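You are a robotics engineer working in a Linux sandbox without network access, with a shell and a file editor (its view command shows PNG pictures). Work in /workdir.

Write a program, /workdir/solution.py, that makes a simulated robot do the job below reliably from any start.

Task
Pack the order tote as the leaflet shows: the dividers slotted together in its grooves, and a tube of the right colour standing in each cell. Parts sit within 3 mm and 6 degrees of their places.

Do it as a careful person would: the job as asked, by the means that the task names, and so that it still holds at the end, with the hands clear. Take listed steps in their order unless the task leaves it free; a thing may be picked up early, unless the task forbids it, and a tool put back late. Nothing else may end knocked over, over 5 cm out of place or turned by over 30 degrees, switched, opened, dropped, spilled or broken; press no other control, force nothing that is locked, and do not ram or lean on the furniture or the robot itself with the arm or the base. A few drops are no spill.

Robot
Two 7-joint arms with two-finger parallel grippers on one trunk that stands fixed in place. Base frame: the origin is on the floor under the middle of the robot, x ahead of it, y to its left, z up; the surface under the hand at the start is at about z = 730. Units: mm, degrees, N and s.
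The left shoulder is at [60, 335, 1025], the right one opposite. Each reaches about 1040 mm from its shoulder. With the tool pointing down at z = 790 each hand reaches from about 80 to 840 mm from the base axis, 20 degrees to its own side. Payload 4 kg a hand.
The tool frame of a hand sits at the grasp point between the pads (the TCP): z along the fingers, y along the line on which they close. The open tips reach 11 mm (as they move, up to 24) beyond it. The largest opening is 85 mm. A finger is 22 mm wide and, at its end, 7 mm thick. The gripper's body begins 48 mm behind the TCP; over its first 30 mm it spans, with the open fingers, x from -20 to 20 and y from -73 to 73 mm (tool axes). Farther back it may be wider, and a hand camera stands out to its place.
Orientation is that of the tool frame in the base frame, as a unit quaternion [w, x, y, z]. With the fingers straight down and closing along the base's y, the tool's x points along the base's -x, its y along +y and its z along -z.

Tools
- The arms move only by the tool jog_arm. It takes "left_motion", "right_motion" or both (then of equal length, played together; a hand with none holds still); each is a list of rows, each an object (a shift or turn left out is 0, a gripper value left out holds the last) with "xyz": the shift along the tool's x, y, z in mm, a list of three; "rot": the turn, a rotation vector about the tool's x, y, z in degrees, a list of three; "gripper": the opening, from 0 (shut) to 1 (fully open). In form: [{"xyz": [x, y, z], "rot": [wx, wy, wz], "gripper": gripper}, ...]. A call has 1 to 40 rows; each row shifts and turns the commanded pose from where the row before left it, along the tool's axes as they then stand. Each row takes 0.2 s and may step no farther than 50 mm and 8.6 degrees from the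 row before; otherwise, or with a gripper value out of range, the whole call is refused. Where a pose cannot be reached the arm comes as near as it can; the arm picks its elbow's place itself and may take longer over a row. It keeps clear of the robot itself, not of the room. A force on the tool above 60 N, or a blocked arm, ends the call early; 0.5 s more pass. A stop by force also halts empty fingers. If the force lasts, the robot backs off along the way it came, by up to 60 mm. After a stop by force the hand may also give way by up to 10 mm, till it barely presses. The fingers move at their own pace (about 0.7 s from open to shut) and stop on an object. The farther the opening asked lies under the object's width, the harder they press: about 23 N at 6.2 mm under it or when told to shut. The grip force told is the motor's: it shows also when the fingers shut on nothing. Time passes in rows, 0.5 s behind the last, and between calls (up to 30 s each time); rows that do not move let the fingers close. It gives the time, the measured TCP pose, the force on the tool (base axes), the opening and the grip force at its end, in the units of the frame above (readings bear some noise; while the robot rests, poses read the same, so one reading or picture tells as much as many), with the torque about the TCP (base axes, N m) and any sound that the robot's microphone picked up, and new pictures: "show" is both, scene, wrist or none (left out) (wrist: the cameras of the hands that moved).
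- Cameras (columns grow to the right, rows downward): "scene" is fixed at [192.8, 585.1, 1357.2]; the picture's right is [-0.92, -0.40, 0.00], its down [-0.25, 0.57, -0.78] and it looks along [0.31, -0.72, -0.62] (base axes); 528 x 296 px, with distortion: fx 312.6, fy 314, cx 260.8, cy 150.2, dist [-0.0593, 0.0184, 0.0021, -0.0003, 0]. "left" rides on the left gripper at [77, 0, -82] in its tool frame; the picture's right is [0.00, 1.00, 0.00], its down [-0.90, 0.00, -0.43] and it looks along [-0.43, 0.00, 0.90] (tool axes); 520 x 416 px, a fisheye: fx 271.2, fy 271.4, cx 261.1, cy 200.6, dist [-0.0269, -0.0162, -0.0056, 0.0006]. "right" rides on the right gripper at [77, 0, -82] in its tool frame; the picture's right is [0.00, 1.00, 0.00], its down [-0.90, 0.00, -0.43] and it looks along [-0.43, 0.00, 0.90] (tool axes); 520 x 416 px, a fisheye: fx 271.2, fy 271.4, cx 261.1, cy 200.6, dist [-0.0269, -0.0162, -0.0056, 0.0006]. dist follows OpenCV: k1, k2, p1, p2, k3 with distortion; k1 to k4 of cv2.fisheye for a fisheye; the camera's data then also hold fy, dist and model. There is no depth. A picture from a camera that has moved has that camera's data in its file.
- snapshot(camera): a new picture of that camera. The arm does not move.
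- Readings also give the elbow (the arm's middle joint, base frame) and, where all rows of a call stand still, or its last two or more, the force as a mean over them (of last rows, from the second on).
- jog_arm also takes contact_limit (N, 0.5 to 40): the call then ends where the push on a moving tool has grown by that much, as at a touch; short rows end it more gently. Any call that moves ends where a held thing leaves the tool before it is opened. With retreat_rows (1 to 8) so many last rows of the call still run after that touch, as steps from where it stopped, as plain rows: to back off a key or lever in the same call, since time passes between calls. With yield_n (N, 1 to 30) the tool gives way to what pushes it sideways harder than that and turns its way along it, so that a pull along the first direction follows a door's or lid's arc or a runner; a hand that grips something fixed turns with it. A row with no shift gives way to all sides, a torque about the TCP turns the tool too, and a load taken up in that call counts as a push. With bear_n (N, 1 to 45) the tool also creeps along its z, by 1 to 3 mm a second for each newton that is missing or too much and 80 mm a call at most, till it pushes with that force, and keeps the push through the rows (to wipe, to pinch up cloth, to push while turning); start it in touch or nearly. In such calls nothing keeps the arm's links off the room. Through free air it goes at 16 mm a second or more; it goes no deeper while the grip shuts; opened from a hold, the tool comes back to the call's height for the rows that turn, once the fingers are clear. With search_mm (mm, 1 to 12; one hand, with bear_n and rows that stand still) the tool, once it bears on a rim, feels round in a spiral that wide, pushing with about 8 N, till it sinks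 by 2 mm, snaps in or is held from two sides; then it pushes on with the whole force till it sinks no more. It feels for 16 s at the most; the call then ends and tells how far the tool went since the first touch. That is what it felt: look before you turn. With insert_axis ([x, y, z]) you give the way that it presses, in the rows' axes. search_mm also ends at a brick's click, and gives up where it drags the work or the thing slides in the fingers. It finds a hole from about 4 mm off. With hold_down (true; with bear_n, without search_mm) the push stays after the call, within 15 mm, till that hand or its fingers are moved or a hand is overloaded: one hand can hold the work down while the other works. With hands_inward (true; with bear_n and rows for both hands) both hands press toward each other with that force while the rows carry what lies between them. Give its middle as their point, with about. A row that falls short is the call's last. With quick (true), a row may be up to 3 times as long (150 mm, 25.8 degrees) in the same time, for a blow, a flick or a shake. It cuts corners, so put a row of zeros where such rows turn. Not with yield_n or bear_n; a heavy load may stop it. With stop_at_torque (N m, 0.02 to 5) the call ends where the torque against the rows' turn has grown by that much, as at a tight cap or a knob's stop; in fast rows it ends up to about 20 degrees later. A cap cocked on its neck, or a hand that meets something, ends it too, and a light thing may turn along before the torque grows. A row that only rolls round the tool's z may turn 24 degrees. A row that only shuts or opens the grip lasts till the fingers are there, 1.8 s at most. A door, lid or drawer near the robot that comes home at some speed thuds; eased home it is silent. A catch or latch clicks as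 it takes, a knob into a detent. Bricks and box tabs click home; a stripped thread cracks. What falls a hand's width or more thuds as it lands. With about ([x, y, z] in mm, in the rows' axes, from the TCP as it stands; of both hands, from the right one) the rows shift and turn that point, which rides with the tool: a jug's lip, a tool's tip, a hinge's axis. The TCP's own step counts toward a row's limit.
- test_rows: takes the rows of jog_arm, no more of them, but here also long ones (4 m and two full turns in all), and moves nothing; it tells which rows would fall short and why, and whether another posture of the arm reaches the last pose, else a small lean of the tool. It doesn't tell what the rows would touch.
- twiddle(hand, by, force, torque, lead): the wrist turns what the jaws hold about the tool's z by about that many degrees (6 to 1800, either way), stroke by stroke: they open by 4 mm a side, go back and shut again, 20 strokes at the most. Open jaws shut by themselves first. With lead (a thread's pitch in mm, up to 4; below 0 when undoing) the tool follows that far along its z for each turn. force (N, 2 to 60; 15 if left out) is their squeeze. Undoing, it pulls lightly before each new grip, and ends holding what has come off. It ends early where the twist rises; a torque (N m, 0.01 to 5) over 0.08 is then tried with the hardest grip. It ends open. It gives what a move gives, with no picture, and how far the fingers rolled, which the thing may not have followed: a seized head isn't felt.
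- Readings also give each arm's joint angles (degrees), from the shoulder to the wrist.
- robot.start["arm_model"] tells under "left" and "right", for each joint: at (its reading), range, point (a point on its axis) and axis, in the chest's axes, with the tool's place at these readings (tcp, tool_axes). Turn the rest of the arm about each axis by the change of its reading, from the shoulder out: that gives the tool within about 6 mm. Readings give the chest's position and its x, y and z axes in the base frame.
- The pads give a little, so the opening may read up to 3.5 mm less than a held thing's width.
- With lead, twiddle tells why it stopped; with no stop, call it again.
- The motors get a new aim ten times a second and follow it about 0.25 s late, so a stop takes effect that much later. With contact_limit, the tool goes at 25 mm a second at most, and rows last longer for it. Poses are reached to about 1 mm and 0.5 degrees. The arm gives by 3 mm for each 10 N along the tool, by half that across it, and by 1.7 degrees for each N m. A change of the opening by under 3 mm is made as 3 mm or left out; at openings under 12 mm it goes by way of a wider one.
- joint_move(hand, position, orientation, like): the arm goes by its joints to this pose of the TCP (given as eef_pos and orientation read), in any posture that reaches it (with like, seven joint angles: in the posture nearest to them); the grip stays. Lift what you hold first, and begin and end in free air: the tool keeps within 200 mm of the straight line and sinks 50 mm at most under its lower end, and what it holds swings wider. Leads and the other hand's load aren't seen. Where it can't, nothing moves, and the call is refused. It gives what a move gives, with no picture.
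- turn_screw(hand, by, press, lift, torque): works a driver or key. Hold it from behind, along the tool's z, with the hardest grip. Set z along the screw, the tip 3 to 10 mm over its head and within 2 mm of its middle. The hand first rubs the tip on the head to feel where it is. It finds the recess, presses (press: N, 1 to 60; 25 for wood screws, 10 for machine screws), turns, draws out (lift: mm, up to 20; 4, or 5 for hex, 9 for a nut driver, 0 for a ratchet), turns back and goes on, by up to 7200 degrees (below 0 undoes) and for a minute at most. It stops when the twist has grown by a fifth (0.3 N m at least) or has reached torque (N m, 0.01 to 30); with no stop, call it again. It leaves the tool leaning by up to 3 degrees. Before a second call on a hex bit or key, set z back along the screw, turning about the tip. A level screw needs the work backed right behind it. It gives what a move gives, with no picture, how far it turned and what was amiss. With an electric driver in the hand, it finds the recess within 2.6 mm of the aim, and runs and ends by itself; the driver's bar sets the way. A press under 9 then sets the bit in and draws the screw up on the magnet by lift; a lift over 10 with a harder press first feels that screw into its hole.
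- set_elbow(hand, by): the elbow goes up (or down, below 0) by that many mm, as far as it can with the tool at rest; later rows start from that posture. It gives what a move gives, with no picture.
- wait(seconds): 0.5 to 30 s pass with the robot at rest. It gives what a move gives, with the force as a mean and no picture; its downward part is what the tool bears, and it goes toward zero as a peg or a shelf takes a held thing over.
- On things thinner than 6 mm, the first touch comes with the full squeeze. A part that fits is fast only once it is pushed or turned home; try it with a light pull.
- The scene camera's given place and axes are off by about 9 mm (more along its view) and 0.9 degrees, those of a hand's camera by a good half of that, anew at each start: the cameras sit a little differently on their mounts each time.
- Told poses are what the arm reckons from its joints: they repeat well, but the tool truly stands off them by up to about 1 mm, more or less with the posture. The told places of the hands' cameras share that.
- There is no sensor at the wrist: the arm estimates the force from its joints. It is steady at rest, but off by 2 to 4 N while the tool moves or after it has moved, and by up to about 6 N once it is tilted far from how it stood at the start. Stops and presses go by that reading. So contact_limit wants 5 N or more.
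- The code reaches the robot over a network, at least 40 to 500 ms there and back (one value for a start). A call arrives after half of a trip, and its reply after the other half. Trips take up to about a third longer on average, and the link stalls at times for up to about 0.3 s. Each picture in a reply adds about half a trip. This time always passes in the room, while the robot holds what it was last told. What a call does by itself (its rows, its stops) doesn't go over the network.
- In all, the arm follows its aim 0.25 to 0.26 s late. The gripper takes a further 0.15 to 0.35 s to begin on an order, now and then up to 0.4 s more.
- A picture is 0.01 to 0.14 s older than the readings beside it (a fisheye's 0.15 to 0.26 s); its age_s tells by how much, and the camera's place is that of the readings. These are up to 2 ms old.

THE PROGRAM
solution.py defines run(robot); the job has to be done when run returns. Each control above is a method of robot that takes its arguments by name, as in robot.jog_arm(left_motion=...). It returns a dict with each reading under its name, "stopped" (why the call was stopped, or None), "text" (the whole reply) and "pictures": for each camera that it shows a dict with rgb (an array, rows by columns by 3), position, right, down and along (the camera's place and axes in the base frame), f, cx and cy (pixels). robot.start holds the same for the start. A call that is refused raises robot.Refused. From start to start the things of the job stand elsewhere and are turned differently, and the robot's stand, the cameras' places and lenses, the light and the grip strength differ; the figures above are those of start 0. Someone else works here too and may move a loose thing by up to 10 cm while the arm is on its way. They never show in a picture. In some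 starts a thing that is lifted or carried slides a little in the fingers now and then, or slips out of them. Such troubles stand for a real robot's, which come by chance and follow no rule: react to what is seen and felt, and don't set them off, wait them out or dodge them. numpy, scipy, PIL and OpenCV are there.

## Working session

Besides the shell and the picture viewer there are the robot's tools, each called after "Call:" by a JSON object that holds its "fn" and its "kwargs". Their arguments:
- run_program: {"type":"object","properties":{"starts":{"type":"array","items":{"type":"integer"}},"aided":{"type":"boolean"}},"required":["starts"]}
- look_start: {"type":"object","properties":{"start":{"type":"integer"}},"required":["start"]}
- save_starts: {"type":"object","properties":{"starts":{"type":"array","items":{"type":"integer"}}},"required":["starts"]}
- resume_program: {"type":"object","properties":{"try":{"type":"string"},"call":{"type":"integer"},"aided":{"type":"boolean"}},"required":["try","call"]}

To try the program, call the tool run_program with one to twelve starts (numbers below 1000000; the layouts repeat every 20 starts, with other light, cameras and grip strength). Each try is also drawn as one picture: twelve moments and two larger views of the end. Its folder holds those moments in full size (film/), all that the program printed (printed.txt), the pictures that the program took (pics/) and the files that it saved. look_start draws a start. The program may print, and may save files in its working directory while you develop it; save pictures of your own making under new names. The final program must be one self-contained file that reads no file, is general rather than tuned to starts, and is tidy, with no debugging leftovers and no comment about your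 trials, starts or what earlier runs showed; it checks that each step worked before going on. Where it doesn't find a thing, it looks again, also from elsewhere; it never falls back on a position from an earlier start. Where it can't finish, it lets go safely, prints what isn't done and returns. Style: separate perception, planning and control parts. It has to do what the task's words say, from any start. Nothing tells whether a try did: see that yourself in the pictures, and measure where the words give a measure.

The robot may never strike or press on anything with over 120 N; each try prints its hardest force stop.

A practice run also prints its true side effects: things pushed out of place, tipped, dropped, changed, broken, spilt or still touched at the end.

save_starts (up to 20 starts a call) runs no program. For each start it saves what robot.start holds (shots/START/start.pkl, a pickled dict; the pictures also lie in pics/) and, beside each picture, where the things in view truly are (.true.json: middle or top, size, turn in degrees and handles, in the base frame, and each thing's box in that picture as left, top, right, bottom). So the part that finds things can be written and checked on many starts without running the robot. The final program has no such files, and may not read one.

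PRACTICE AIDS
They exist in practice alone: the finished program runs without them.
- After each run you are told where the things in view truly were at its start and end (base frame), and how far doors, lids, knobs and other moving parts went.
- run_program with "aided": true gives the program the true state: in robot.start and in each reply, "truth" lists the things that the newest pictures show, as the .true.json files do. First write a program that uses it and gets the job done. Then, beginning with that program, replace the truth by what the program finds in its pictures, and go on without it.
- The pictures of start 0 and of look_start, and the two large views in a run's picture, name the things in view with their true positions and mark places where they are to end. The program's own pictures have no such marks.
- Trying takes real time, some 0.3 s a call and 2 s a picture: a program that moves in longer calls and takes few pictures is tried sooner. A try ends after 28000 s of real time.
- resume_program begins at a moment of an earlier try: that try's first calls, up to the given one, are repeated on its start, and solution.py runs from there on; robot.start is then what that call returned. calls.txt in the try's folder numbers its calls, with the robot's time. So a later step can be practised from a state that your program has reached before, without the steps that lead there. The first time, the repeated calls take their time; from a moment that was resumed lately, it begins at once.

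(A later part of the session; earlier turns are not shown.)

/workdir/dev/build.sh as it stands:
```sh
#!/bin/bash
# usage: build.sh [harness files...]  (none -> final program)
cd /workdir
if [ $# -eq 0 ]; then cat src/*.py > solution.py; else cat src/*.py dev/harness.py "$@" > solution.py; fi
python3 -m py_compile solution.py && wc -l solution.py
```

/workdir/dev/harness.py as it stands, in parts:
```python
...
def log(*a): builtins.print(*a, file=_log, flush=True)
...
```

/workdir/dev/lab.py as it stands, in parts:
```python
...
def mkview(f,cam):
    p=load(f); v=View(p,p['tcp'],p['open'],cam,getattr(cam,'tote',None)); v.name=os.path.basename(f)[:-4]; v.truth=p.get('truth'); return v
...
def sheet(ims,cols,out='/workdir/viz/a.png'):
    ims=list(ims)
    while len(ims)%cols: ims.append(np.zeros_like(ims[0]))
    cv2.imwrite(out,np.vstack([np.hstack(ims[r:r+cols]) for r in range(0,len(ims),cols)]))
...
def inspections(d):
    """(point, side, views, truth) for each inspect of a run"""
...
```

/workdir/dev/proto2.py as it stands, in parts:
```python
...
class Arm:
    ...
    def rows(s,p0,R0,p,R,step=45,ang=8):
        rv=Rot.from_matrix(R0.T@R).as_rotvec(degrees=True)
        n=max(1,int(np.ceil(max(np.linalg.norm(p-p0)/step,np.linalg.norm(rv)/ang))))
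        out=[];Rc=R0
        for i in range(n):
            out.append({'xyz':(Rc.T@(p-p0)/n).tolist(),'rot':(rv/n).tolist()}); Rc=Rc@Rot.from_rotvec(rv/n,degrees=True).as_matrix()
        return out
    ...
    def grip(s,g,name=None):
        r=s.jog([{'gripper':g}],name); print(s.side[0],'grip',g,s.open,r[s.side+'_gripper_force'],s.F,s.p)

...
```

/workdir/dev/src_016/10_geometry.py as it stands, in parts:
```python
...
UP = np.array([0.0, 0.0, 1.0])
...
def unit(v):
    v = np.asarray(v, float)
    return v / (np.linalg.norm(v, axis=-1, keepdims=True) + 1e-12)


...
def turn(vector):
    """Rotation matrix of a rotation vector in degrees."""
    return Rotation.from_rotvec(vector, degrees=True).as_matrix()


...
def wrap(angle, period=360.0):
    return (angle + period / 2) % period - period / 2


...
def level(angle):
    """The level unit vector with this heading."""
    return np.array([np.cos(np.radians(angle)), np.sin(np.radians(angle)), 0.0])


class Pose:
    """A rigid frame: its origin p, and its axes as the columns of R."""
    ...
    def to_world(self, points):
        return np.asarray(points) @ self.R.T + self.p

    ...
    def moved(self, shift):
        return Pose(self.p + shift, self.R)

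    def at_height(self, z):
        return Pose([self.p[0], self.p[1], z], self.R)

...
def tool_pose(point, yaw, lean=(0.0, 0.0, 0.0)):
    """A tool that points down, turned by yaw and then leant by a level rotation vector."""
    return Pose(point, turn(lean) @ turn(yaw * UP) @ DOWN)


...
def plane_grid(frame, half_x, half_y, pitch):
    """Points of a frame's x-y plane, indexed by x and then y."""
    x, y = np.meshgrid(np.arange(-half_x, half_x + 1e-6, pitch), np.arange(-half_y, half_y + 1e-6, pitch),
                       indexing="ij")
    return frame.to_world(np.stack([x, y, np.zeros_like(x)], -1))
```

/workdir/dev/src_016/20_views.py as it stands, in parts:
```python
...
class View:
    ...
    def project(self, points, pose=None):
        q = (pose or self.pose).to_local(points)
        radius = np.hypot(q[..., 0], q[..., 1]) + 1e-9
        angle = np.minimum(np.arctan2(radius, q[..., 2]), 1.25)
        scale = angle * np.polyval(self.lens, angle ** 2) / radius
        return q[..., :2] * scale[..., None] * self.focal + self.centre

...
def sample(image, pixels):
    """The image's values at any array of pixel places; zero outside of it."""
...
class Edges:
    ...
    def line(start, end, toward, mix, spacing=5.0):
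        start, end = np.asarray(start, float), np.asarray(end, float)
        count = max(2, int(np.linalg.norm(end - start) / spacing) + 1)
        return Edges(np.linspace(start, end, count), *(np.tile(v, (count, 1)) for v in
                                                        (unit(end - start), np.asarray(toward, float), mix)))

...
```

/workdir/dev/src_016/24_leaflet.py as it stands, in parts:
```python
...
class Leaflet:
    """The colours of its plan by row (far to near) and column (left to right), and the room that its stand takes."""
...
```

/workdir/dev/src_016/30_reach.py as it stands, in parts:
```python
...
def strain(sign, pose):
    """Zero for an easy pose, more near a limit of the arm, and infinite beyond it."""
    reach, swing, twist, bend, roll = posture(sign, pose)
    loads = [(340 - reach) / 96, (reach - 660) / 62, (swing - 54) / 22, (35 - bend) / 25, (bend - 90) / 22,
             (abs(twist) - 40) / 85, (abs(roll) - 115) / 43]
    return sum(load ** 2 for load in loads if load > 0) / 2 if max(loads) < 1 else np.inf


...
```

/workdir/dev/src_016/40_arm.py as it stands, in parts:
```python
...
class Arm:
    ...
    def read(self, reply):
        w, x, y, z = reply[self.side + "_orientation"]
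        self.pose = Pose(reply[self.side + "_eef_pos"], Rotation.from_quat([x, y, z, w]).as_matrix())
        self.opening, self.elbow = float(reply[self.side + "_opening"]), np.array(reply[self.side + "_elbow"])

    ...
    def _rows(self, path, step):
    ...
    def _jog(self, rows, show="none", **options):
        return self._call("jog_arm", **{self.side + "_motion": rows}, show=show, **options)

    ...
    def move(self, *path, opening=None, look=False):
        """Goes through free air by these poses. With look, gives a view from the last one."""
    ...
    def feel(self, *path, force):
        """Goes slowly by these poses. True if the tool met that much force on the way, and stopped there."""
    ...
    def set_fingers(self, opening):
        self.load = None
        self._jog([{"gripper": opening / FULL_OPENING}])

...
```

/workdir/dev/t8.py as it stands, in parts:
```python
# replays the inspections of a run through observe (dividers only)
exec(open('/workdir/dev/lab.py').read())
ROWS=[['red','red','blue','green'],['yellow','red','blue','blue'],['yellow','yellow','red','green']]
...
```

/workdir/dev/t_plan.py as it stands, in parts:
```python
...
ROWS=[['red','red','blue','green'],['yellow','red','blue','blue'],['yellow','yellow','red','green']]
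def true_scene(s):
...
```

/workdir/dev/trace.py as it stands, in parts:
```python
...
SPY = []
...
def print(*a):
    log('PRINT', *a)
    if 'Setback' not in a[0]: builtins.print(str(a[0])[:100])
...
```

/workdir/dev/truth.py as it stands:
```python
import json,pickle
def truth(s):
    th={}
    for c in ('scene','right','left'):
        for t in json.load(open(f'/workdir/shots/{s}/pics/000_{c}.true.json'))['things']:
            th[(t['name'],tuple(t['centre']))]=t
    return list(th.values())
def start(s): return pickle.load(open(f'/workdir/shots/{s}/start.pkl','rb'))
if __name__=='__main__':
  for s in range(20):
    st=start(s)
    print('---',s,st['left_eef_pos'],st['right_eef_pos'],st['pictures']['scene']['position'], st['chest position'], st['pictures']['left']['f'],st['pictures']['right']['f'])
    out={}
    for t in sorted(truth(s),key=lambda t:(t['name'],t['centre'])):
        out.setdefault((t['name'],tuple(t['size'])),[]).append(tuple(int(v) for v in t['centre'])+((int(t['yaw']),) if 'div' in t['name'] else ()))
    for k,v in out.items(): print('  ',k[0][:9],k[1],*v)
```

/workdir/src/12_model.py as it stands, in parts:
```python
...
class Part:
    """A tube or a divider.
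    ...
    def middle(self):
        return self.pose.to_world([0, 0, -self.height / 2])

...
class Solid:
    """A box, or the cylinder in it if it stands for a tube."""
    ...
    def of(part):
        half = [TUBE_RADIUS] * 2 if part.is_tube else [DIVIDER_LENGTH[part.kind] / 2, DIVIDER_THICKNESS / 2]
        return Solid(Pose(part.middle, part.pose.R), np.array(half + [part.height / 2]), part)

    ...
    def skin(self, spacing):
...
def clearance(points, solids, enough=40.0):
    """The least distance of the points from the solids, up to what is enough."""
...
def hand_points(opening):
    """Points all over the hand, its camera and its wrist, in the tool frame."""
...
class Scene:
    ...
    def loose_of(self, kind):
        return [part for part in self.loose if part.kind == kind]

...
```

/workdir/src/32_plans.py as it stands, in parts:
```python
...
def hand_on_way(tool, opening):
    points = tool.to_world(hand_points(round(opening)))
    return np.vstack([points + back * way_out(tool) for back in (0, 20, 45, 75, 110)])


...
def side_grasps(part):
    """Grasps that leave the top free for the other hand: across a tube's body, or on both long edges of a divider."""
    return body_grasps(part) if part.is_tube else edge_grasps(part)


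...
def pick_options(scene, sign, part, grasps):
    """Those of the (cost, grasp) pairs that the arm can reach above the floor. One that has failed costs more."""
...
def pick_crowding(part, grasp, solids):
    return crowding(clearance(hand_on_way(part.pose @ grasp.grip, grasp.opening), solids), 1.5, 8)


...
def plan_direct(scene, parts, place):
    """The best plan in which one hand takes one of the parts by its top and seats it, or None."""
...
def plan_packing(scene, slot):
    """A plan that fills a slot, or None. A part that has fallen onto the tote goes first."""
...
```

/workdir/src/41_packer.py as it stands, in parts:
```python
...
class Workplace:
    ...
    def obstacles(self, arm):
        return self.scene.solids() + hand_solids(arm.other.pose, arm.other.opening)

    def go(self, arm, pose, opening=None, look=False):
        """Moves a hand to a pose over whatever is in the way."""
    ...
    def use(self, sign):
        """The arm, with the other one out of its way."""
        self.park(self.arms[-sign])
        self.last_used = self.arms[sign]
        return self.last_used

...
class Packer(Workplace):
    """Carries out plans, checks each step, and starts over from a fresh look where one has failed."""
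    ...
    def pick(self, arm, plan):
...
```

```bash
cd /workdir && cat > dev/t9.py <<'E'
__name__='x'
exec(open('/workdir/dev/t_plan.py').read())
sc=true_scene(13); R=np.column_stack([[0,-1,0],[.5,0,.866],[-.866,0,.5]]); sc.leaflet=Leaflet(ROWS,Solid(Pose([sc.tote.p[0]+float(sys.argv[1]),sc.tote.p[1],730],R)@Pose([0,145,-70]),np.array([210.,160,70])))
sc.loose=[p for p in sc.loose if p.kind!='long']; sc.filled=[sc.slots[0]]
z=unit([.92,0,-.39]); x=np.array([0,1.,0]); P=Part('long',Pose([525,-225,749.5],np.column_stack([x,np.cross(z,x),z]))@Pose(24*UP)); sc.loose.append(P)
print(sc.tote.p,Solid.of(P).skin(20.)[:,2].min())
for sign in (1,-1):
    G=side_grasps(P); o=pick_options(sc,sign,P,G); sol=obstacles(sc,sign,P)
    print(sign,len(G),len(o),sum(pick_crowding(P,g,sol)<9 for c,g in o))
    for c,g in G:
        t=P.pose@g.grip
        if abs(g.grip.p[0]-65)<.1 and g.opening-g.width>10 and sign<0: print(round(c,2),t.R[:,2],t.R[:,0].round(1),'strain %.1f'%strain(sign,t),'low %.1f'%t.to_world(hand_points(round(g.width)))[:,2].min(),'clear %.1f'%clearance(hand_on_way(t,g.opening),sol))
p=plan_packing(sc,sc.slots[1]); print(p and (p.sign,p.grasp.grip.p))
E
python3 dev/t9.py 200; grep LEAF runs/017_start4{13,09,18}/log.txt
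```

```text
[440.  25. 793.] 738.7519359267935
1 1080 0 0
-1 1080 0 0
0.2 [-0.39  0.   -0.92] [ 0. -1.  0.] strain 0.0 low 730.0 clear 7.3
0.7 [-0.39  0.   -0.92] [ 0. -1.  0.] strain 0.0 low 736.0 clear 13.0
0.2 [-0.39  0.   -0.92] [0. 1. 0.] strain 0.0 low 730.0 clear 7.3
0.7 [-0.39  0.   -0.92] [0. 1. 0.] strain 0.0 low 736.0 clear 13.0
0.8 [-0.19  0.   -0.98] [ 0. -1.  0.] strain 0.0 low 730.9 clear 3.0
1.3 [-0.19  0.   -0.98] [ 0. -1.  0.] strain 0.0 low 737.3 clear 3.6
0.8 [-0.19  0.   -0.98] [0. 1. 0.] strain 0.0 low 730.9 clear 3.0
1.3 [-0.19  0.   -0.98] [0. 1. 0.] strain 0.0 low 737.3 clear 3.6
0.8 [-0.57  0.   -0.82] [ 0. -1.  0.] strain 0.0 low 721.1 clear 9.1
1.3 [-0.57  0.   -0.82] [ 0. -1.  0.] strain 0.1 low 726.5 clear 14.2
0.8 [-0.57  0.   -0.82] [0. 1. 0.] strain 0.0 low 721.1 clear 9.1
1.3 [-0.57  0.   -0.82] [0. 1. 0.] strain 0.1 low 726.5 clear 14.2
1.4 [ 0.02  0.   -1.  ] [ 0. -1.  0.] strain 0.0 low 731.2 clear 3.0
1.9 [ 0.02  0.   -1.  ] [ 0. -1.  0.] strain 0.0 low 737.7 clear 3.0
1.4 [ 0.02  0.   -1.  ] [0. 1. 0.] strain 0.0 low 731.2 clear 3.0
1.9 [ 0.02  0.   -1.  ] [0. 1. 0.] strain 0.0 low 737.7 clear 3.0
1.4 [-0.73  0.   -0.68] [ 0. -1.  0.] strain inf low 715.8 clear -38.5
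1.9 [-0.73  0.   -0.68] [ 0. -1.  0.] strain inf low 720.2 clear -37.2
1.4 [-0.73  0.   -0.68] [0. 1. 0.] strain inf low 715.8 clear -38.5
1.9 [-0.73  0.   -0.68] [0. 1. 0.] strain inf low 720.2 clear -37.2
None
runs/017_start413/log.txt:LEAF rrbg yrbb yyrg [756. -20. 822.] [213. 160.  70.]
runs/017_start409/log.txt:LEAF rrbg yrbb yyrg [780.  72. 822.] [213. 160.  70.]
runs/017_start418/log.txt:LEAF rrbg yrbb yyrg [ 792. -153.  822.] [213. 160.  70.]
```

```bash
cd /workdir && grep -h "held thing left the tool; the" runs/017_start402/calls.txt runs/017_start402/printed.txt | head -2; grep -h "#342" runs/017_start402/log.txt; cat > dev/x_flat.py <<'E'
# experiment: how to hold a flat divider by its edges
def experiment(self):
    sc = self.scene; arm = self.use(-1)
    plan = plan_direct(sc, sc.loose_of('short'), sc.slots[2]); self.pick(arm, plan)
    spot = sc.tote.to_world([-135, -50, 0]); spot[2] = 739
    T = tool_pose(spot + [0, 0, 48], -90, [0, 30, 0]); self.go(arm, T.moved(70 * UP)); arm.feel(T, force=6); arm.set_fingers(50); arm.move(T.moved(100 * UP))
    variants = [(2.0, 0, 46), (0.7, 0, 46), (2.0, 45, 46), (0.7, 45, 46), (-0.7, 0, 0), (-0.7, 45, 0), (2.0, 0, 0), (0.7, 45, 0)]
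    for rise, ask, x in variants * 3:
        self.go(arm, tool_pose(spot + [0, -60, 230], -90), opening=85, look=True)
        t = min((t for t in SPY[0].truth if 'short' in t['name']), key=lambda t: t['centre'][2])
        if abs(t['centre'][2] - 740.5) > 1.2: log('LOST', t); return
        c = np.array(t['centre'], float); yaw = wrap(t['yaw'] + 90, 180) - 90
        T = tool_pose(c + x * level(yaw) + 20 * UP, yaw)
        try:
            self.go(arm, T.moved(45 * UP), opening=59); arm.move(T.moved(15 * UP)); arm.feel(T.moved(-5 * UP), force=6); z0 = arm.pose.p[2]
            arm.move(arm.aim.moved(rise * UP)); arm.set_fingers(ask); z1, o, F = arm.pose.p[2], arm.opening, SPY[0].last['right_ft_force'][2]; G = SPY[0].last['right_gripper_force']
            arm.load = Part('short', Pose([0, 0, 20])); stage = 'lift'; arm.move(arm.aim.moved(60 * UP))
            stage = 'turn'; home = tool_pose(spot + x * level(-90) + 75 * UP, -90); arm.move(home)
            arm.move(tool_pose(home.p, -90, [0, 0, 0]) @ Pose([0, 0, 0], turn([25, 0, 0])), home @ Pose([0, 0, 0], turn([-25, 0, 0])), home)
            arm.move(home.moved([0, 40, 30]), home)
            stage = 'held' if arm.opening > 44 else 'gone'
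            load, arm.load = arm.load, None; arm.feel(home.at_height(762), force=6)
        except Setback as e: pass
        log('TRY', rise, ask, x, stage, 'z %.1f %.1f o %.1f F %.0f G %.0f' % (z0, z1, o, F, G))
        arm.set_fingers(62); arm.move(arm.aim.moved(60 * UP))
Packer.pack = experiment
E
dev/build.sh dev/trace.py dev/x_flat.py
```

```text
  #342 l t752 [420.3 150.1 962.6] y-160  o3.3 F [-1.  4.  1.] J [ 24  18  -3 101   1  62 -47] E [ 183  281 1424]  STOP  row 1 (right hand): the held thing left the tool; the commanded pose is now the
2201 solution.py
```

Call:
{"fn": "run_program", "kwargs": {"starts": [407,418,405], "aided": true}}

```text
start 407: the program ran to its end; ended at 638 s after 308 calls; force stops 0; side effects: none; picture: runs/018_start407/film.png
truly, at the start (base frame, mm): long divider middle [360.0, -325.0, 763.0], turned -90.0 degrees; long divider middle [495.0, -325.0, 763.0], turned -90.0 degrees; short divider middle [315.0, -325.0, 763.0], turned -90.0 degrees; short divider middle [405.0, -325.0, 763.0], turned -90.0 degrees; short divider middle [450.0, -325.0, 763.0], turned -90.0 degrees; red capped tube middle [510.0, 225.0, 777.0], turned -42.0 degrees; red capped tube middle [370.0, 226.0, 777.0], turned -55.0 degrees; blue capped tube middle [369.0, 88.0, 777.0], turned -34.0 degrees; green capped tube middle [369.0, 156.0, 777.0], turned -77.0 degrees; yellow capped tube middle [442.0, 89.0, 777.0], turned -70.0 degrees; red capped tube middle [440.0, 160.0, 777.0], turned -91.0 degrees; blue capped tube middle [512.0, 90.0, 777.0], turned -108.0 degrees; blue capped tube middle [510.0, 159.0, 777.0], turned -73.0 degrees; yellow capped tube middle [300.0, 224.0, 777.0], turned -118.0 degrees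; yellow capped tube middle [440.0, 224.0, 777.0], turned -69.0 degrees; red capped tube middle [299.0, 90.0, 777.0], turned -67.0 degrees
truly, at the end (base frame, mm): long divider middle [360.0, -325.0, 763.0], turned -90.0 degrees; long divider middle [495.0, -325.0, 763.0], turned -90.0 degrees; short divider middle [315.0, -325.0, 763.0], turned -90.0 degrees; short divider middle [405.0, -325.0, 763.0], turned -90.0 degrees; short divider middle [306.0, -124.0, 740.0], turned -90.0 degrees; red capped tube middle [510.0, 225.0, 777.0], turned -42.0 degrees; red capped tube middle [370.0, 226.0, 777.0], turned -55.0 degrees; blue capped tube middle [370.0, 88.0, 777.0], turned -34.0 degrees; green capped tube middle [369.0, 156.0, 777.0], turned -77.0 degrees; yellow capped tube middle [442.0, 89.0, 777.0], turned -70.0 degrees; red capped tube middle [440.0, 160.0, 777.0], turned -91.0 degrees; blue capped tube middle [512.0, 90.0, 777.0], turned -108.0 degrees; blue capped tube middle [510.0, 159.0, 777.0], turned -73.0 degrees; yellow capped tube middle [300.0, 224.0, 777.0], turned -118.0 degrees; yellow capped tube middle [440.0, 224.0, 777.0], turned -69.0 degrees; red capped tube middle [299.0, 90.0, 777.0], turned -67.0 degrees
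Not finished. Still to be packed: long divider, long divider, short divider, short divider, short di

start 418: the program ran to its end; ended at 661 s after 383 calls; force stops 0; side effects: none; picture: runs/018_start418/film.png
truly, at the start (base frame, mm): long divider middle [410.0, -375.0, 763.0], turned -90.0 degrees; long divider middle [545.0, -375.0, 763.0], turned -90.0 degrees; short divider middle [365.0, -375.0, 763.0], turned -90.0 degrees; short divider middle [455.0, -375.0, 763.0], turned -90.0 degrees; short divider middle [500.0, -375.0, 763.0], turned -90.0 degrees; red capped tube middle [560.0, 175.0, 777.0], turned -42.0 degrees; red capped tube middle [420.0, 176.0, 777.0], turned -55.0 degrees; blue capped tube middle [419.0, 38.0, 777.0], turned -34.0 degrees; green capped tube middle [419.0, 106.0, 777.0], turned -77.0 degrees; yellow capped tube middle [492.0, 39.0, 777.0], turned -70.0 degrees; red capped tube middle [490.0, 110.0, 777.0], turned -91.0 degrees; blue capped tube middle [562.0, 40.0, 777.0], turned -108.0 degrees; blue capped tube middle [560.0, 109.0, 777.0], turned -73.0 degrees; yellow capped tube middle [350.0, 174.0, 777.0], turned -118.0 degrees; yellow capped tube middle [490.0, 174.0, 777.0], turned -69.0 degrees; red capped tube middle [349.0, 40.0, 777.0], turned -67.0 degrees
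truly, at the end (base frame, mm): long divider middle [410.0, -375.0, 763.0], turned -90.0 degrees; long divider middle [545.0, -375.0, 763.0], turned -90.0 degrees; short divider middle [365.0, -375.0, 763.0], turned -90.0 degrees; short divider middle [455.0, -375.0, 763.0], turned -90.0 degrees; short divider middle [364.0, -174.0, 740.0], turned 97.0 degrees; red capped tube middle [560.0, 175.0, 777.0], turned -42.0 degrees; red capped tube middle [420.0, 176.0, 777.0], turned -55.0 degrees; blue capped tube middle [420.0, 38.0, 777.0], turned -34.0 degrees; green capped tube middle [419.0, 106.0, 777.0], turned -77.0 degrees; yellow capped tube middle [492.0, 39.0, 777.0], turned -70.0 degrees; red capped tube middle [490.0, 110.0, 777.0], turned -91.0 degrees; blue capped tube middle [562.0, 40.0, 777.0], turned -108.0 degrees; blue capped tube middle [560.0, 109.0, 777.0], turned -73.0 degrees; yellow capped tube middle [350.0, 174.0, 777.0], turned -118.0 degrees; yellow capped tube middle [490.0, 174.0, 777.0], turned -69.0 degrees; red capped tube middle [349.0, 40.0, 777.0], turned -67.0 degrees
Not finished. Still to be packed: long divider, long divider, short divider, short divider, short di

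start 405: the program ran to its end; ended at 608 s after 356 calls; force stops 0; side effects: none; picture: runs/018_start405/film.png
truly, at the start (base frame, mm): long divider middle [360.0, -275.0, 763.0], turned -90.0 degrees; long divider middle [495.0, -275.0, 763.0], turned -90.0 degrees; short divider middle [315.0, -275.0, 763.0], turned -90.0 degrees; short divider middle [405.0, -275.0, 763.0], turned -90.0 degrees; short divider middle [450.0, -275.0, 763.0], turned -90.0 degrees; red capped tube middle [537.0, 272.0, 777.0], turned 164.0 degrees; red capped tube middle [370.0, 276.0, 777.0], turned -55.0 degrees; blue capped tube middle [369.0, 138.0, 777.0], turned -34.0 degrees; green capped tube middle [369.0, 206.0, 777.0], turned -77.0 degrees; yellow capped tube middle [442.0, 139.0, 777.0], turned -70.0 degrees; red capped tube middle [440.0, 210.0, 777.0], turned -91.0 degrees; blue capped tube middle [512.0, 140.0, 777.0], turned -108.0 degrees; blue capped tube middle [510.0, 209.0, 777.0], turned -73.0 degrees; yellow capped tube middle [300.0, 274.0, 777.0], turned -118.0 degrees; yellow capped tube middle [451.0, 278.0, 777.0], turned -73.0 degrees; red capped tube middle [299.0, 140.0, 777.0], turned -67.0 degrees
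truly, at the end (base frame, mm): long divider middle [360.0, -275.0, 763.0], turned -90.0 degrees; long divider middle [495.0, -275.0, 763.0], turned -90.0 degrees; short divider middle [315.0, -275.0, 763.0], turned -90.0 degrees; short divider middle [405.0, -275.0, 763.0], turned -90.0 degrees; short divider middle [321.0, -71.0, 740.0], turned -91.0 degrees; red capped tube middle [537.0, 272.0, 777.0], turned 164.0 degrees; red capped tube middle [370.0, 276.0, 777.0], turned -55.0 degrees; blue capped tube middle [370.0, 138.0, 777.0], turned -34.0 degrees; green capped tube middle [369.0, 206.0, 777.0], turned -77.0 degrees; yellow capped tube middle [442.0, 139.0, 777.0], turned -70.0 degrees; red capped tube middle [440.0, 210.0, 777.0], turned -91.0 degrees; blue capped tube middle [512.0, 140.0, 777.0], turned -108.0 degrees; blue capped tube middle [510.0, 209.0, 777.0], turned -73.0 degrees; yellow capped tube middle [300.0, 274.0, 777.0], turned -118.0 degrees; yellow capped tube middle [451.0, 278.0, 777.0], turned -73.0 degrees; red capped tube middle [299.0, 140.0, 777.0], turned -67.0 degrees
Not finished. Still to be packed: long divider, long divider, short divider, short divider, short di
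```

```bash
cd /workdir && for d in runs/018_*; do echo $d; grep -E "^(TRY|LOST|PRINT|Trace)" $d/log.txt | cut -c1-200 | sort -s -k2,4; done
```

```text
runs/018_start405
TRY -0.7 0 0 turn z 758.0 760.2 o 48.0 F 6 G 32
TRY -0.7 0 0 lift z 768.7 768.3 o 0.0 F -1 G 23
TRY -0.7 0 0 lift z 769.8 768.5 o 0.0 F -1 G 24
TRY -0.7 45 0 lift z 758.1 760.3 o 48.0 F 6 G 12
TRY -0.7 45 0 held z 767.9 767.4 o 45.3 F -1 G 0
TRY -0.7 45 0 held z 769.4 768.3 o 45.3 F -0 G 0
TRY 0.7 0 46 turn z 758.1 760.3 o 48.0 F 5 G 33
TRY 0.7 0 46 turn z 758.0 760.3 o 48.0 F 5 G 33
TRY 0.7 0 46 lift z 767.2 768.2 o 0.0 F 1 G 23
TRY 0.7 45 0 lift z 757.9 760.1 o 48.0 F 4 G 12
TRY 0.7 45 0 held z 768.0 769.5 o 45.3 F -2 G 0
TRY 0.7 45 0 held z 769.4 770.6 o 45.3 F -2 G 0
TRY 0.7 45 46 lift z 757.8 760.2 o 48.0 F 4 G 12
TRY 0.7 45 46 held z 766.9 767.8 o 44.7 F -2 G 0
TRY 0.7 45 46 held z 767.2 768.3 o 45.3 F -1 G 0
TRY 2.0 0 0 turn z 758.0 760.3 o 48.0 F 2 G 32
TRY 2.0 0 0 lift z 768.7 770.7 o 0.0 F -0 G 25
TRY 2.0 0 0 lift z 769.3 771.4 o 0.0 F -1 G 26
TRY 2.0 0 46 turn z 758.0 760.4 o 48.0 F 2 G 32
TRY 2.0 0 46 turn z 757.9 760.4 o 48.0 F 2 G 32
TRY 2.0 0 46 lift z 767.2 769.2 o 0.0 F -1 G 27
TRY 2.0 45 46 lift z 758.1 760.4 o 48.0 F -1 G 13
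TRY 2.0 45 46 held z 766.7 768.9 o 44.7 F -2 G 0
TRY 2.0 45 46 held z 767.7 769.5 o 45.3 F -1 G 0
PRINT Not finished. Still to be packed: long divider, long divider, short divider, short divider, short divider, green tube, blue tube, red tube, red tube, blue tube, blue tube, red tube, yellow tube,
runs/018_start407
TRY -0.7 0 0 lift z 757.8 760.3 o 48.0 F 8 G 23
TRY -0.7 0 0 lift z 758.0 760.3 o 48.0 F 8 G 23
TRY -0.7 0 0 lift z 757.9 760.0 o 48.0 F 9 G 22
TRY -0.7 45 0 lift z 758.0 760.2 o 48.0 F 8 G 9
TRY -0.7 45 0 lift z 757.8 760.2 o 48.0 F 10 G 11
TRY -0.7 45 0 lift z 758.1 760.0 o 48.0 F 8 G 9
TRY 0.7 0 46 lift z 757.9 760.2 o 48.0 F 6 G 23
TRY 0.7 0 46 lift z 757.9 760.3 o 48.0 F 6 G 23
TRY 0.7 0 46 lift z 757.9 760.5 o 48.0 F 6 G 24
TRY 0.7 45 0 lift z 757.9 760.1 o 48.0 F 5 G 8
TRY 0.7 45 0 lift z 757.9 760.0 o 48.0 F 6 G 9
TRY 0.7 45 0 held z 757.8 760.0 o 48.0 F 6 G 9
TRY 0.7 45 46 lift z 757.9 760.0 o 48.0 F 7 G 9
TRY 0.7 45 46 lift z 757.8 760.1 o 48.0 F 6 G 9
TRY 0.7 45 46 lift z 758.0 760.3 o 48.0 F 6 G 9
TRY 2.0 0 0 lift z 758.0 760.4 o 48.0 F 3 G 24
TRY 2.0 0 0 lift z 758.0 760.2 o 48.0 F 0 G 24
TRY 2.0 0 0 turn z 758.1 760.6 o 48.0 F 0 G 24
TRY 2.0 0 46 lift z 757.9 760.4 o 48.0 F 3 G 24
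TRY 2.0 0 46 turn z 757.8 760.0 o 48.0 F 2 G 24
TRY 2.0 0 46 turn z 757.8 760.1 o 48.0 F 3 G 23
TRY 2.0 45 46 lift z 758.0 760.2 o 48.0 F 3 G 9
TRY 2.0 45 46 lift z 758.2 760.1 o 48.0 F 4 G 9
TRY 2.0 45 46 lift z 757.7 760.3 o 48.0 F 1 G 9
PRINT Not finished. Still to be packed: long divider, long divider, short divider, short divider, short divider, green tube, blue tube, red tube, red tube, blue tube, blue tube, red tube, yellow tube,
runs/018_start418
TRY -0.7 0 0 lift z 765.2 766.0 o 0.0 F 2 G 17
TRY -0.7 0 0 lift z 765.9 765.9 o 0.0 F 1 G 18
TRY -0.7 0 0 lift z 766.4 765.9 o 0.0 F 0 G 22
TRY -0.7 45 0 held z 765.6 764.6 o 45.2 F -2 G 0
TRY -0.7 45 0 held z 765.3 764.4 o 45.2 F 2 G 0
TRY -0.7 45 0 held z 766.0 765.6 o 45.2 F -0 G 0
TRY 0.7 0 46 lift z 766.9 767.4 o 0.0 F -0 G 21
TRY 0.7 0 46 lift z 768.0 769.3 o 0.0 F -1 G 20
TRY 0.7 0 46 lift z 768.1 768.1 o 0.0 F -0 G 19
TRY 0.7 45 0 held z 766.2 767.4 o 45.2 F -1 G 0
TRY 0.7 45 0 held z 762.9 763.9 o 45.2 F 1 G 0
TRY 0.7 45 0 held z 765.9 767.0 o 45.2 F 0 G 0
TRY 0.7 45 46 held z 767.1 767.4 o 45.2 F -3 G 0
TRY 0.7 45 46 held z 769.0 769.5 o 45.2 F -0 G 0
TRY 0.7 45 46 held z 767.3 768.3 o 45.2 F 0 G 0
TRY 2.0 0 0 lift z 766.2 768.1 o 0.0 F -2 G 22
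TRY 2.0 0 0 lift z 765.0 767.2 o 0.0 F -2 G 16
TRY 2.0 0 0 lift z 766.0 768.2 o 0.0 F 0 G 22
TRY 2.0 0 46 turn z 758.3 760.5 o 48.0 F -2 G 26
TRY 2.0 0 46 lift z 768.5 770.4 o 0.0 F -0 G 22
TRY 2.0 0 46 lift z 767.9 770.1 o 0.0 F -0 G 21
TRY 2.0 45 46 held z 766.8 768.7 o 45.2 F -1 G 0
TRY 2.0 45 46 held z 768.3 770.3 o 45.2 F -2 G 0
TRY 2.0 45 46 held z 767.7 769.8 o 45.2 F 1 G 0
PRINT Not finished. Still to be packed: long divider, long divider, short divider, short divider, short divider, green tube, blue tube, red tube, red tube, blue tube, blue tube, red tube, yellow tube,
```

```bash
cd /workdir && grep -B7 -m3 "^TRY" runs/018_start407/log.txt | sed -E 's/ J \[.*E \[[^]]*\]//' | cut -c1-170; grep -B8 -m1 "^TRY.*held" runs/018_start407/log.txt | sed -E 's/ J \[.*E \[[^]]*\]//' | cut -c1-170;  grep -B9 -m2 "^TRY" runs/018_start405/log.txt | sed -E 's/ J \[.*E \[[^]]*\]//' | cut -c1-170
```

```text
  #78 r t208 [ 305.3 -185.   970.5] y-90  o85.1 F [ 1. -0. -0.] PIC  
  #79 r t211 [ 299.9 -169.9  805. ] y-90  o59.2 F [ 0. -0.  0.]  
  #80 r t212 [ 300.3 -170.2  774.7] y-90  o59.2 F [ 0. -1.  0.]  
  #81 r t214 [ 300.5 -170.2  757.9] y-90  o59.2 F [-1. -0.  1.]  STOP  row 5 (right hand): the force on the tool changed by as much as was asked; the 
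  #82 r t216 [ 300.6 -170.2  760.1] y-90  o59.2 F [-0. -1.  0.]  
  #83 r t218 [ 300.5 -170.2  760.4] y-90  o48.0 F [-0. -0.  3.]  
  #84 r t219 [ 300.6 -170.   819.5] y-90  o34.7 F [-0.  0.  0.]  STOP  row 3 (right hand): the held thing left the tool; the commanded pose is now the
TRY 2.0 0 46 lift z 757.9 760.4 o 48.0 F 3 G 24
--
  #87 r t225 [ 304.  -184.2  969. ] y-90  o84.8 F [0. 1. 1.] PIC  
  #88 r t228 [ 297.1 -162.8  804.6] y-99  o58.9 F [-0.  1.  0.]  
  #89 r t229 [ 297.  -163.1  775.2] y-99  o58.9 F [-0.  1. -0.]  
  #90 r t231 [ 297.3 -163.6  757.9] y-99  o58.9 F [-0.  0.  2.]  STOP  row 5 (right hand): the force on the tool changed by as much as was asked; the 
  #91 r t232 [ 297.3 -163.4  759. ] y-99  o58.9 F [-0. -0. -0.]  
  #92 r t235 [ 297.4 -162.9  760.2] y-99  o48.0 F [-1. -1.  6.]  
  #93 r t236 [ 297.1 -163.2  811.2] y-99  o14.4 F [0. 1. 0.]  STOP  row 2 (right hand): the held thing left the tool; the commanded pose is now the
TRY 0.7 0 46 lift z 757.9 760.2 o 48.0 F 6 G 23
--
  #96 r t242 [ 303.9 -184.9  969.4] y-90  o85.1 F [ 1.  0. -0.] PIC  
  #97 r t244 [ 293.  -162.3  804.6] y-100  o59.2 F [0. 1. 0.]  
  #98 r t246 [ 292.5 -162.2  774.5] y-100  o59.2 F [-1. -0. -0.]  
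  #99 r t248 [ 292.8 -161.2  758. ] y-100  o59.5 F [-1.  0.  2.]  STOP  row 5 (right hand): the force on the tool changed by as much as was asked; the 
  #100 r t249 [ 293.  -161.3  760. ] y-100  o59.2 F [-0.  0.  1.]  
  #101 r t251 [ 293.  -161.6  760.2] y-100  o48.0 F [-1.  1.  3.]  
  #102 r t252 [ 292.6 -162.   811.6] y-100  o43.5 F [ 1. -0.  0.]  STOP  row 2 (right hand): the held thing left the tool; the commanded pose is now the
TRY 2.0 45 46 lift z 758.0 760.2 o 48.0 F 3 G 9
  #297 r t611 [ 280.  -122.6  760. ] y-90  o48.0 F [-2. -1.  6.]  
  #298 r t613 [ 279.5 -123.3  818.1] y-90  o48.0 F [-0.  1. -1.]  
  #299 r t614 [ 305.6 -123.9  813.6] y-90  o48.0 F [-1. -1.  1.]  
  #300 r t617 [ 305.1 -124.   814.6] y-90 [ 0. -4.  0.] o48.0 F [-1. -1.  0.]  
  #301 r t622 [ 305.5 -124.2  813.9] y-90  o48.0 F [ 1. -0.  0.]  
  #302 r set_elbow t624 [ 305.4 -124.2  814. ] y-90  o48.0 F [-0. -0.  1.]  
  #303 r t626 [ 305.  -124.3  814. ] y-90  o48.0 F [-0. -0.  1.]  
  #304 r t629 [ 305.1 -123.9  761.9] y-90  o48.0 F [ 0. -0. -0.]  
TRY 0.7 45 0 held z 757.8 760.0 o 48.0 F 6 G 9
  #80 r t176 [ 304.2 -135.   968.9] y-90  o85.2 F [ 2.  0. -0.] PIC  
  #81 r t178 [ 298.5 -120.1  805.2] y-90  o59.1 F [-0. -1. -2.]  
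  #82 r t179 [ 298.8 -119.9  774.8] y-90  o59.1 F [-0. -1. -2.]  
  #83 r t180 [ 299.1 -119.8  758. ] y-90  o59.1 F [ 0. -2.  2.]  STOP  row 5 (right hand): the force on the tool changed by as much as was asked; the 
  #84 r t181 [ 299.  -119.8  760.1] y-90  o59.1 F [-0. -1. -2.]  
  #85 r t183 [ 299.2 -119.8  760.4] y-90  o48.0 F [-0. -2.  2.]  
  #86 r t184 [ 299.4 -119.8  819.8] y-90  o48.0 F [ 1. -1. -2.]  
  #87 r t185 [ 304.7 -121.   813.7] y-90  o48.0 F [-0. -0. -1.]  
  #88 r t188 [ 303.9 -120.4  813.5] y-90 [ 0. -4.  0.] o36.9 F [-1. -0. -1.]  STOP  row 9 (right hand): the held thing left the tool; the commanded pose is now the
TRY 2.0 0 46 turn z 758.0 760.4 o 48.0 F 2 G 32
--
  #91 r t192 [ 304.6 -135.3  968.9] y-90  o84.9 F [ 1. -1.  0.] PIC  
  #92 r t194 [ 285.4 -118.5  805.3] y-105  o58.8 F [ 0. -2. -1.]  
  #93 r t195 [ 285.8 -118.6  775.3] y-105  o58.8 F [ 0. -2. -2.]  
  #94 r t197 [ 285.9 -118.5  758.1] y-105  o58.8 F [-0. -0.  1.]  STOP  row 5 (right hand): the force on the tool changed by as much as was asked; the 
  #95 r t198 [ 286.  -118.3  759.1] y-105  o58.8 F [ 0.  1. -1.]  
  #96 r t200 [ 285.9 -118.3  760.3] y-105  o48.0 F [ 0. -0.  5.]  
  #97 r t201 [ 286.  -118.7  818.6] y-105  o48.0 F [ 0. -1. -0.]  
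  #98 r t202 [ 305.7 -120.4  813.7] y-90  o48.0 F [ 0. -1. -0.]  
  #99 r t205 [ 305.9 -120.3  813.7] y-90 [-0. -4.  0.] o35.7 F [ 0. -0. -1.]  STOP  row 9 (right hand): the held thing left the tool; the commanded pose is now the
TRY 0.7 0 46 turn z 758.1 760.3 o 48.0 F 5 G 33
```

```bash
cd /workdir && cat > dev/t6.py <<'E'
exec(open('/workdir/dev/lab.py').read())
ims=[]
for d in ('017_start413','017_start409'):
    for p,cam,fs in list(inspections(d))[-6:]:
        if abs(p[1]-cam.tote.p[1]+250)>60: continue
        vs=[mkview(f,cam) for f in fs]; T=cam.tote
        for v in vs[:3]:
            g=plane_grid(Pose(T.p+[-40,-230,-54],T.R),220,170,0.8); im=sample(v.rgb,v.project(g))[::-1,::-1,::-1]
            im=np.clip(im*1.2,0,255).astype(np.uint8).copy()
            for k in range(-250,181,50): r=int((180-k)/.8); cv2.line(im,(0,r),(10,r),(0,0,255),1); cv2.putText(im,str(k),(12,r+4),0,.4,(0,0,255))
            for k in range(-400,-59,50): c=int((-60-k)/.8); cv2.line(im,(c,0),(c,10),(0,0,255),1); cv2.putText(im,str(k),(c-10,22),0,.4,(0,0,255))
            ims.append(im)
        break
sheet(ims,3)
E
rm -f viz/a.png; python3 dev/t6.py
```

```text
(no output)
```

View /workdir/viz/a.png

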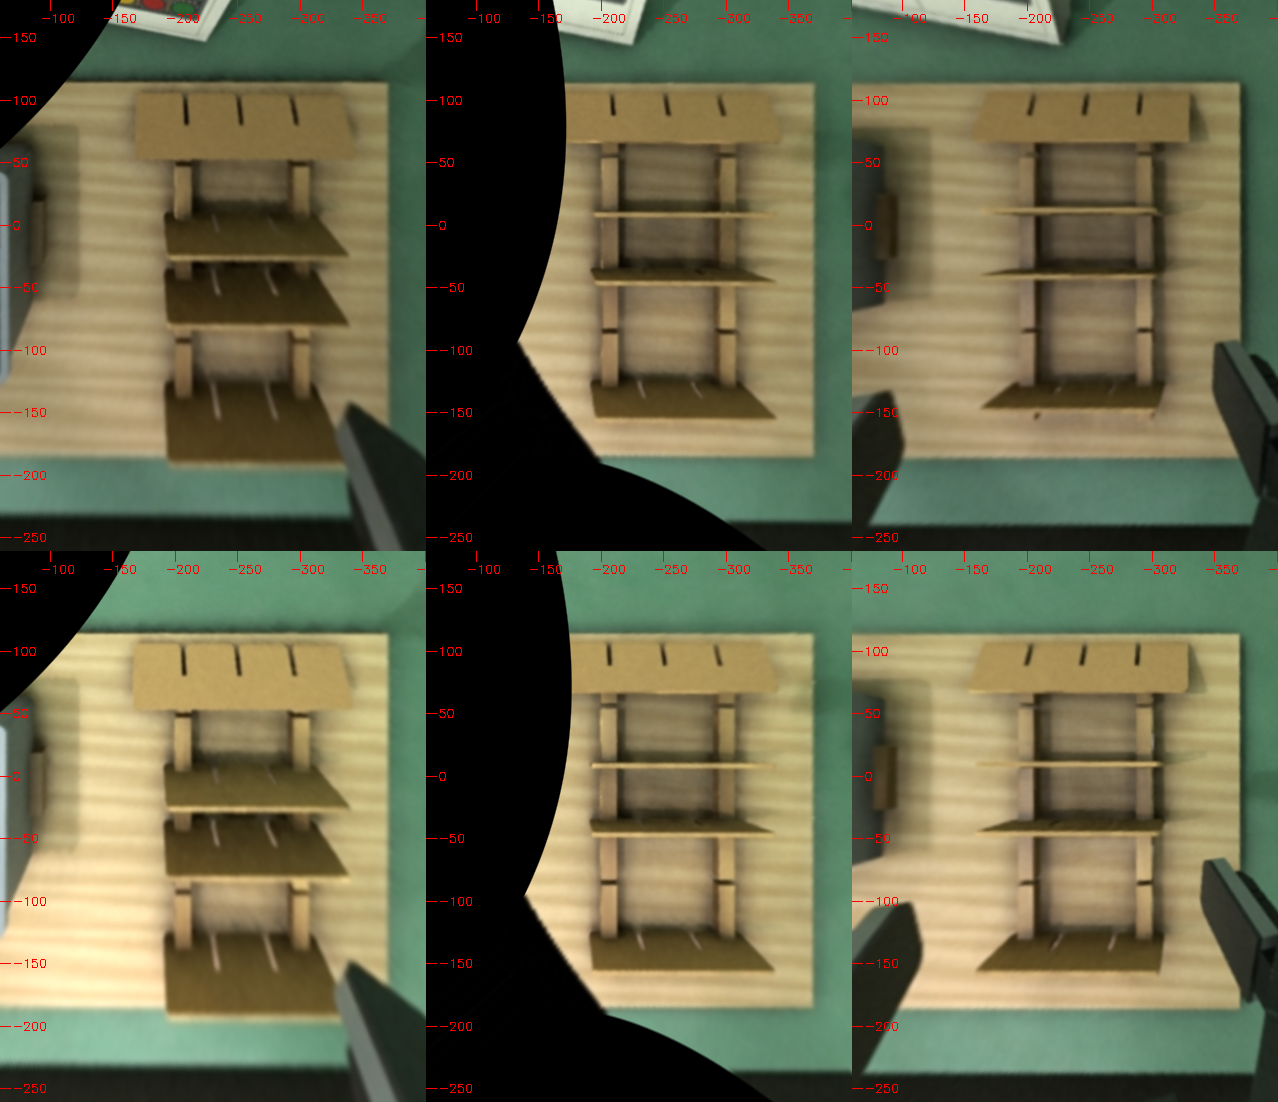

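```bash
cd /workdir && cat > dev/x_flat.py <<'E'
# experiment: how to hold a flat divider by its edges
def experiment(self):
    sc = self.scene; arm = self.use(-1)
    plan = plan_direct(sc, [min(sc.loose_of('short'), key=lambda p: p.middle[0])], sc.slots[2]); self.pick(arm, plan)
    spot = sc.tote.to_world([-142, -135, 0]); spot[2] = 739
    T = tool_pose(spot + [0, 0, 48], -90, [0, 30, 0]); self.go(arm, T.moved(70 * UP)); arm.feel(T, force=6); arm.set_fingers(50); arm.move(T.moved(100 * UP))
    def slow(*path, step=5.0, angle=2.0):
        global ROW_ANGLE
        ROW_ANGLE = angle
        try: rows = arm._rows(path, step)
        finally: ROW_ANGLE = 8.0
        for k in range(0, len(rows), 40): arm._jog(rows[k:k + 40])
    for rise, ask, x in [(2.0, 0, 0), (2.0, 45, 0), (0.7, 0, 0), (2.0, 0, 46)] * 3:
        self.go(arm, tool_pose(spot + [0, -60, 230], -90), opening=85, look=True)
        t = min((t for t in SPY[0].truth if 'short' in t['name']), key=lambda t: t['centre'][2])
        if abs(t['centre'][2] - 740.5) > 1.2: log('LOST', t); return
        c = np.array(t['centre'], float); yaw = wrap(t['yaw'] + 90, 180) - 90
        T = tool_pose(c + x * level(yaw) + 20 * UP, yaw)
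        try:
            self.go(arm, T.moved(45 * UP), opening=59); arm.move(T.moved(15 * UP)); arm.feel(T.moved(-5 * UP), force=6); z0 = arm.pose.p[2]
            arm.move(arm.aim.moved(rise * UP)); arm.set_fingers(ask); z1, o, F = arm.pose.p[2], arm.opening, SPY[0].last['right_ft_force'][2]; G = SPY[0].last['right_gripper_force']; t0 = SPY[0].last['t']
            arm.load = Part('short', Pose([0, 0, 20])); stage = 'lift12'; arm.feel(arm.aim.moved(12 * UP), force=12)
            stage = 'home'; home = tool_pose(spot + x * level(-90) + 33 * UP, -90); slow(home)
            stage = 'lift70'; home = home.moved(60 * UP); slow(home)
            stage = 'slowtilt'; slow(home @ Pose([0, 0, 0], turn([20, 0, 0])), home @ Pose([0, 0, 0], turn([-20, 0, 0])), home)
            stage = 'fastup'; arm.move(home.moved(60 * UP), home)
            stage = 'fastside'; arm.move(home.moved([0, -80, 0]), home, home.moved([-80, 0, 0]), home)
            stage = 'fasttilt'; arm.move(home @ Pose([0, 0, 0], turn([20, 0, 0])), home @ Pose([0, 0, 0], turn([-20, 0, 0])), home)
            stage = 'held' if arm.opening > 46 else 'gone'
            load, arm.load = arm.load, None; arm.feel(home.at_height(762), force=6)
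        except Setback as e: pass
        log('TRY', rise, ask, x, stage, 'z %.1f %.1f o %.1f F %.0f G %.0f' % (z0, z1, o, F, G), 'after %.0f s' % (SPY[0].last['t'] - t0), 'at', arm.pose.p.round())
        arm.set_fingers(62); arm.move(arm.aim.moved(60 * UP))
Packer.pack = experiment
E
dev/build.sh dev/trace.py dev/x_flat.py
```

```text
2209 solution.py
```

Call:
{"fn": "run_program", "kwargs": {"starts": [407,411], "aided": true}}

```text
start 407: the program ran to its end; ended at 587 s after 241 calls; force stops 0; side effects: none; picture: runs/019_start407/film.png
truly, at the start (base frame, mm): long divider middle [360.0, -325.0, 763.0], turned -90.0 degrees; long divider middle [495.0, -325.0, 763.0], turned -90.0 degrees; short divider middle [315.0, -325.0, 763.0], turned -90.0 degrees; short divider middle [405.0, -325.0, 763.0], turned -90.0 degrees; short divider middle [450.0, -325.0, 763.0], turned -90.0 degrees; red capped tube middle [510.0, 225.0, 777.0], turned -42.0 degrees; red capped tube middle [370.0, 226.0, 777.0], turned -55.0 degrees; blue capped tube middle [369.0, 88.0, 777.0], turned -34.0 degrees; green capped tube middle [369.0, 156.0, 777.0], turned -77.0 degrees; yellow capped tube middle [442.0, 89.0, 777.0], turned -70.0 degrees; red capped tube middle [440.0, 160.0, 777.0], turned -91.0 degrees; blue capped tube middle [512.0, 90.0, 777.0], turned -108.0 degrees; blue capped tube middle [510.0, 159.0, 777.0], turned -73.0 degrees; yellow capped tube middle [300.0, 224.0, 777.0], turned -118.0 degrees; yellow capped tube middle [440.0, 224.0, 777.0], turned -69.0 degrees; red capped tube middle [299.0, 90.0, 777.0], turned -67.0 degrees
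truly, at the end (base frame, mm): long divider middle [360.0, -325.0, 763.0], turned -90.0 degrees; long divider middle [495.0, -325.0, 763.0], turned -90.0 degrees; short divider middle [297.0, -203.0, 740.0], turned -98.0 degrees; short divider middle [405.0, -325.0, 763.0], turned -90.0 degrees; short divider middle [450.0, -325.0, 763.0], turned -90.0 degrees; red capped tube middle [510.0, 225.0, 777.0], turned -42.0 degrees; red capped tube middle [370.0, 226.0, 777.0], turned -55.0 degrees; blue capped tube middle [369.0, 88.0, 777.0], turned -34.0 degrees; green capped tube middle [369.0, 156.0, 777.0], turned -77.0 degrees; yellow capped tube middle [442.0, 89.0, 777.0], turned -70.0 degrees; red capped tube middle [440.0, 160.0, 777.0], turned -91.0 degrees; blue capped tube middle [512.0, 90.0, 777.0], turned -108.0 degrees; blue capped tube middle [510.0, 159.0, 777.0], turned -73.0 degrees; yellow capped tube middle [300.0, 224.0, 777.0], turned -118.0 degrees; yellow capped tube middle [440.0, 224.0, 777.0], turned -69.0 degrees; red capped tube middle [299.0, 90.0, 777.0], turned -67.0 degrees
Not finished. Still to be packed: long divider, long divider, short divider, short divider, short di

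start 411: the program ran to its end; ended at 477 s after 209 calls; force stops 0; side effects: none; picture: runs/019_start411/film.png
truly, at the start (base frame, mm): long divider middle [460.0, -175.0, 763.0], turned -90.0 degrees; long divider middle [595.0, -175.0, 763.0], turned -90.0 degrees; short divider middle [415.0, -175.0, 763.0], turned -90.0 degrees; short divider middle [505.0, -175.0, 763.0], turned -90.0 degrees; short divider middle [550.0, -175.0, 763.0], turned -90.0 degrees; red capped tube middle [610.0, 375.0, 777.0], turned -42.0 degrees; red capped tube middle [470.0, 376.0, 777.0], turned -55.0 degrees; blue capped tube middle [469.0, 238.0, 777.0], turned -34.0 degrees; green capped tube middle [469.0, 306.0, 777.0], turned -77.0 degrees; yellow capped tube middle [542.0, 239.0, 777.0], turned -70.0 degrees; red capped tube middle [540.0, 310.0, 777.0], turned -91.0 degrees; blue capped tube middle [612.0, 240.0, 777.0], turned -108.0 degrees; blue capped tube middle [610.0, 309.0, 777.0], turned -73.0 degrees; yellow capped tube middle [400.0, 374.0, 777.0], turned -118.0 degrees; yellow capped tube middle [540.0, 374.0, 777.0], turned -69.0 degrees; red capped tube middle [399.0, 240.0, 777.0], turned -67.0 degrees
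truly, at the end (base frame, mm): long divider middle [460.0, -175.0, 763.0], turned -90.0 degrees; long divider middle [595.0, -175.0, 763.0], turned -90.0 degrees; short divider middle [410.0, -59.0, 740.0], turned -90.0 degrees; short divider middle [505.0, -175.0, 763.0], turned -90.0 degrees; short divider middle [550.0, -175.0, 763.0], turned -90.0 degrees; red capped tube middle [610.0, 375.0, 777.0], turned -42.0 degrees; red capped tube middle [470.0, 376.0, 777.0], turned -55.0 degrees; blue capped tube middle [469.0, 238.0, 777.0], turned -34.0 degrees; green capped tube middle [469.0, 306.0, 777.0], turned -77.0 degrees; yellow capped tube middle [542.0, 239.0, 777.0], turned -70.0 degrees; red capped tube middle [540.0, 310.0, 777.0], turned -91.0 degrees; blue capped tube middle [612.0, 240.0, 777.0], turned -108.0 degrees; blue capped tube middle [610.0, 309.0, 777.0], turned -73.0 degrees; yellow capped tube middle [400.0, 374.0, 777.0], turned -118.0 degrees; yellow capped tube middle [540.0, 375.0, 777.0], turned -69.0 degrees; red capped tube middle [399.0, 240.0, 777.0], turned -67.0 degrees
Not finished. Still to be packed: long divider, long divider, short divider, short divider, short di
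```

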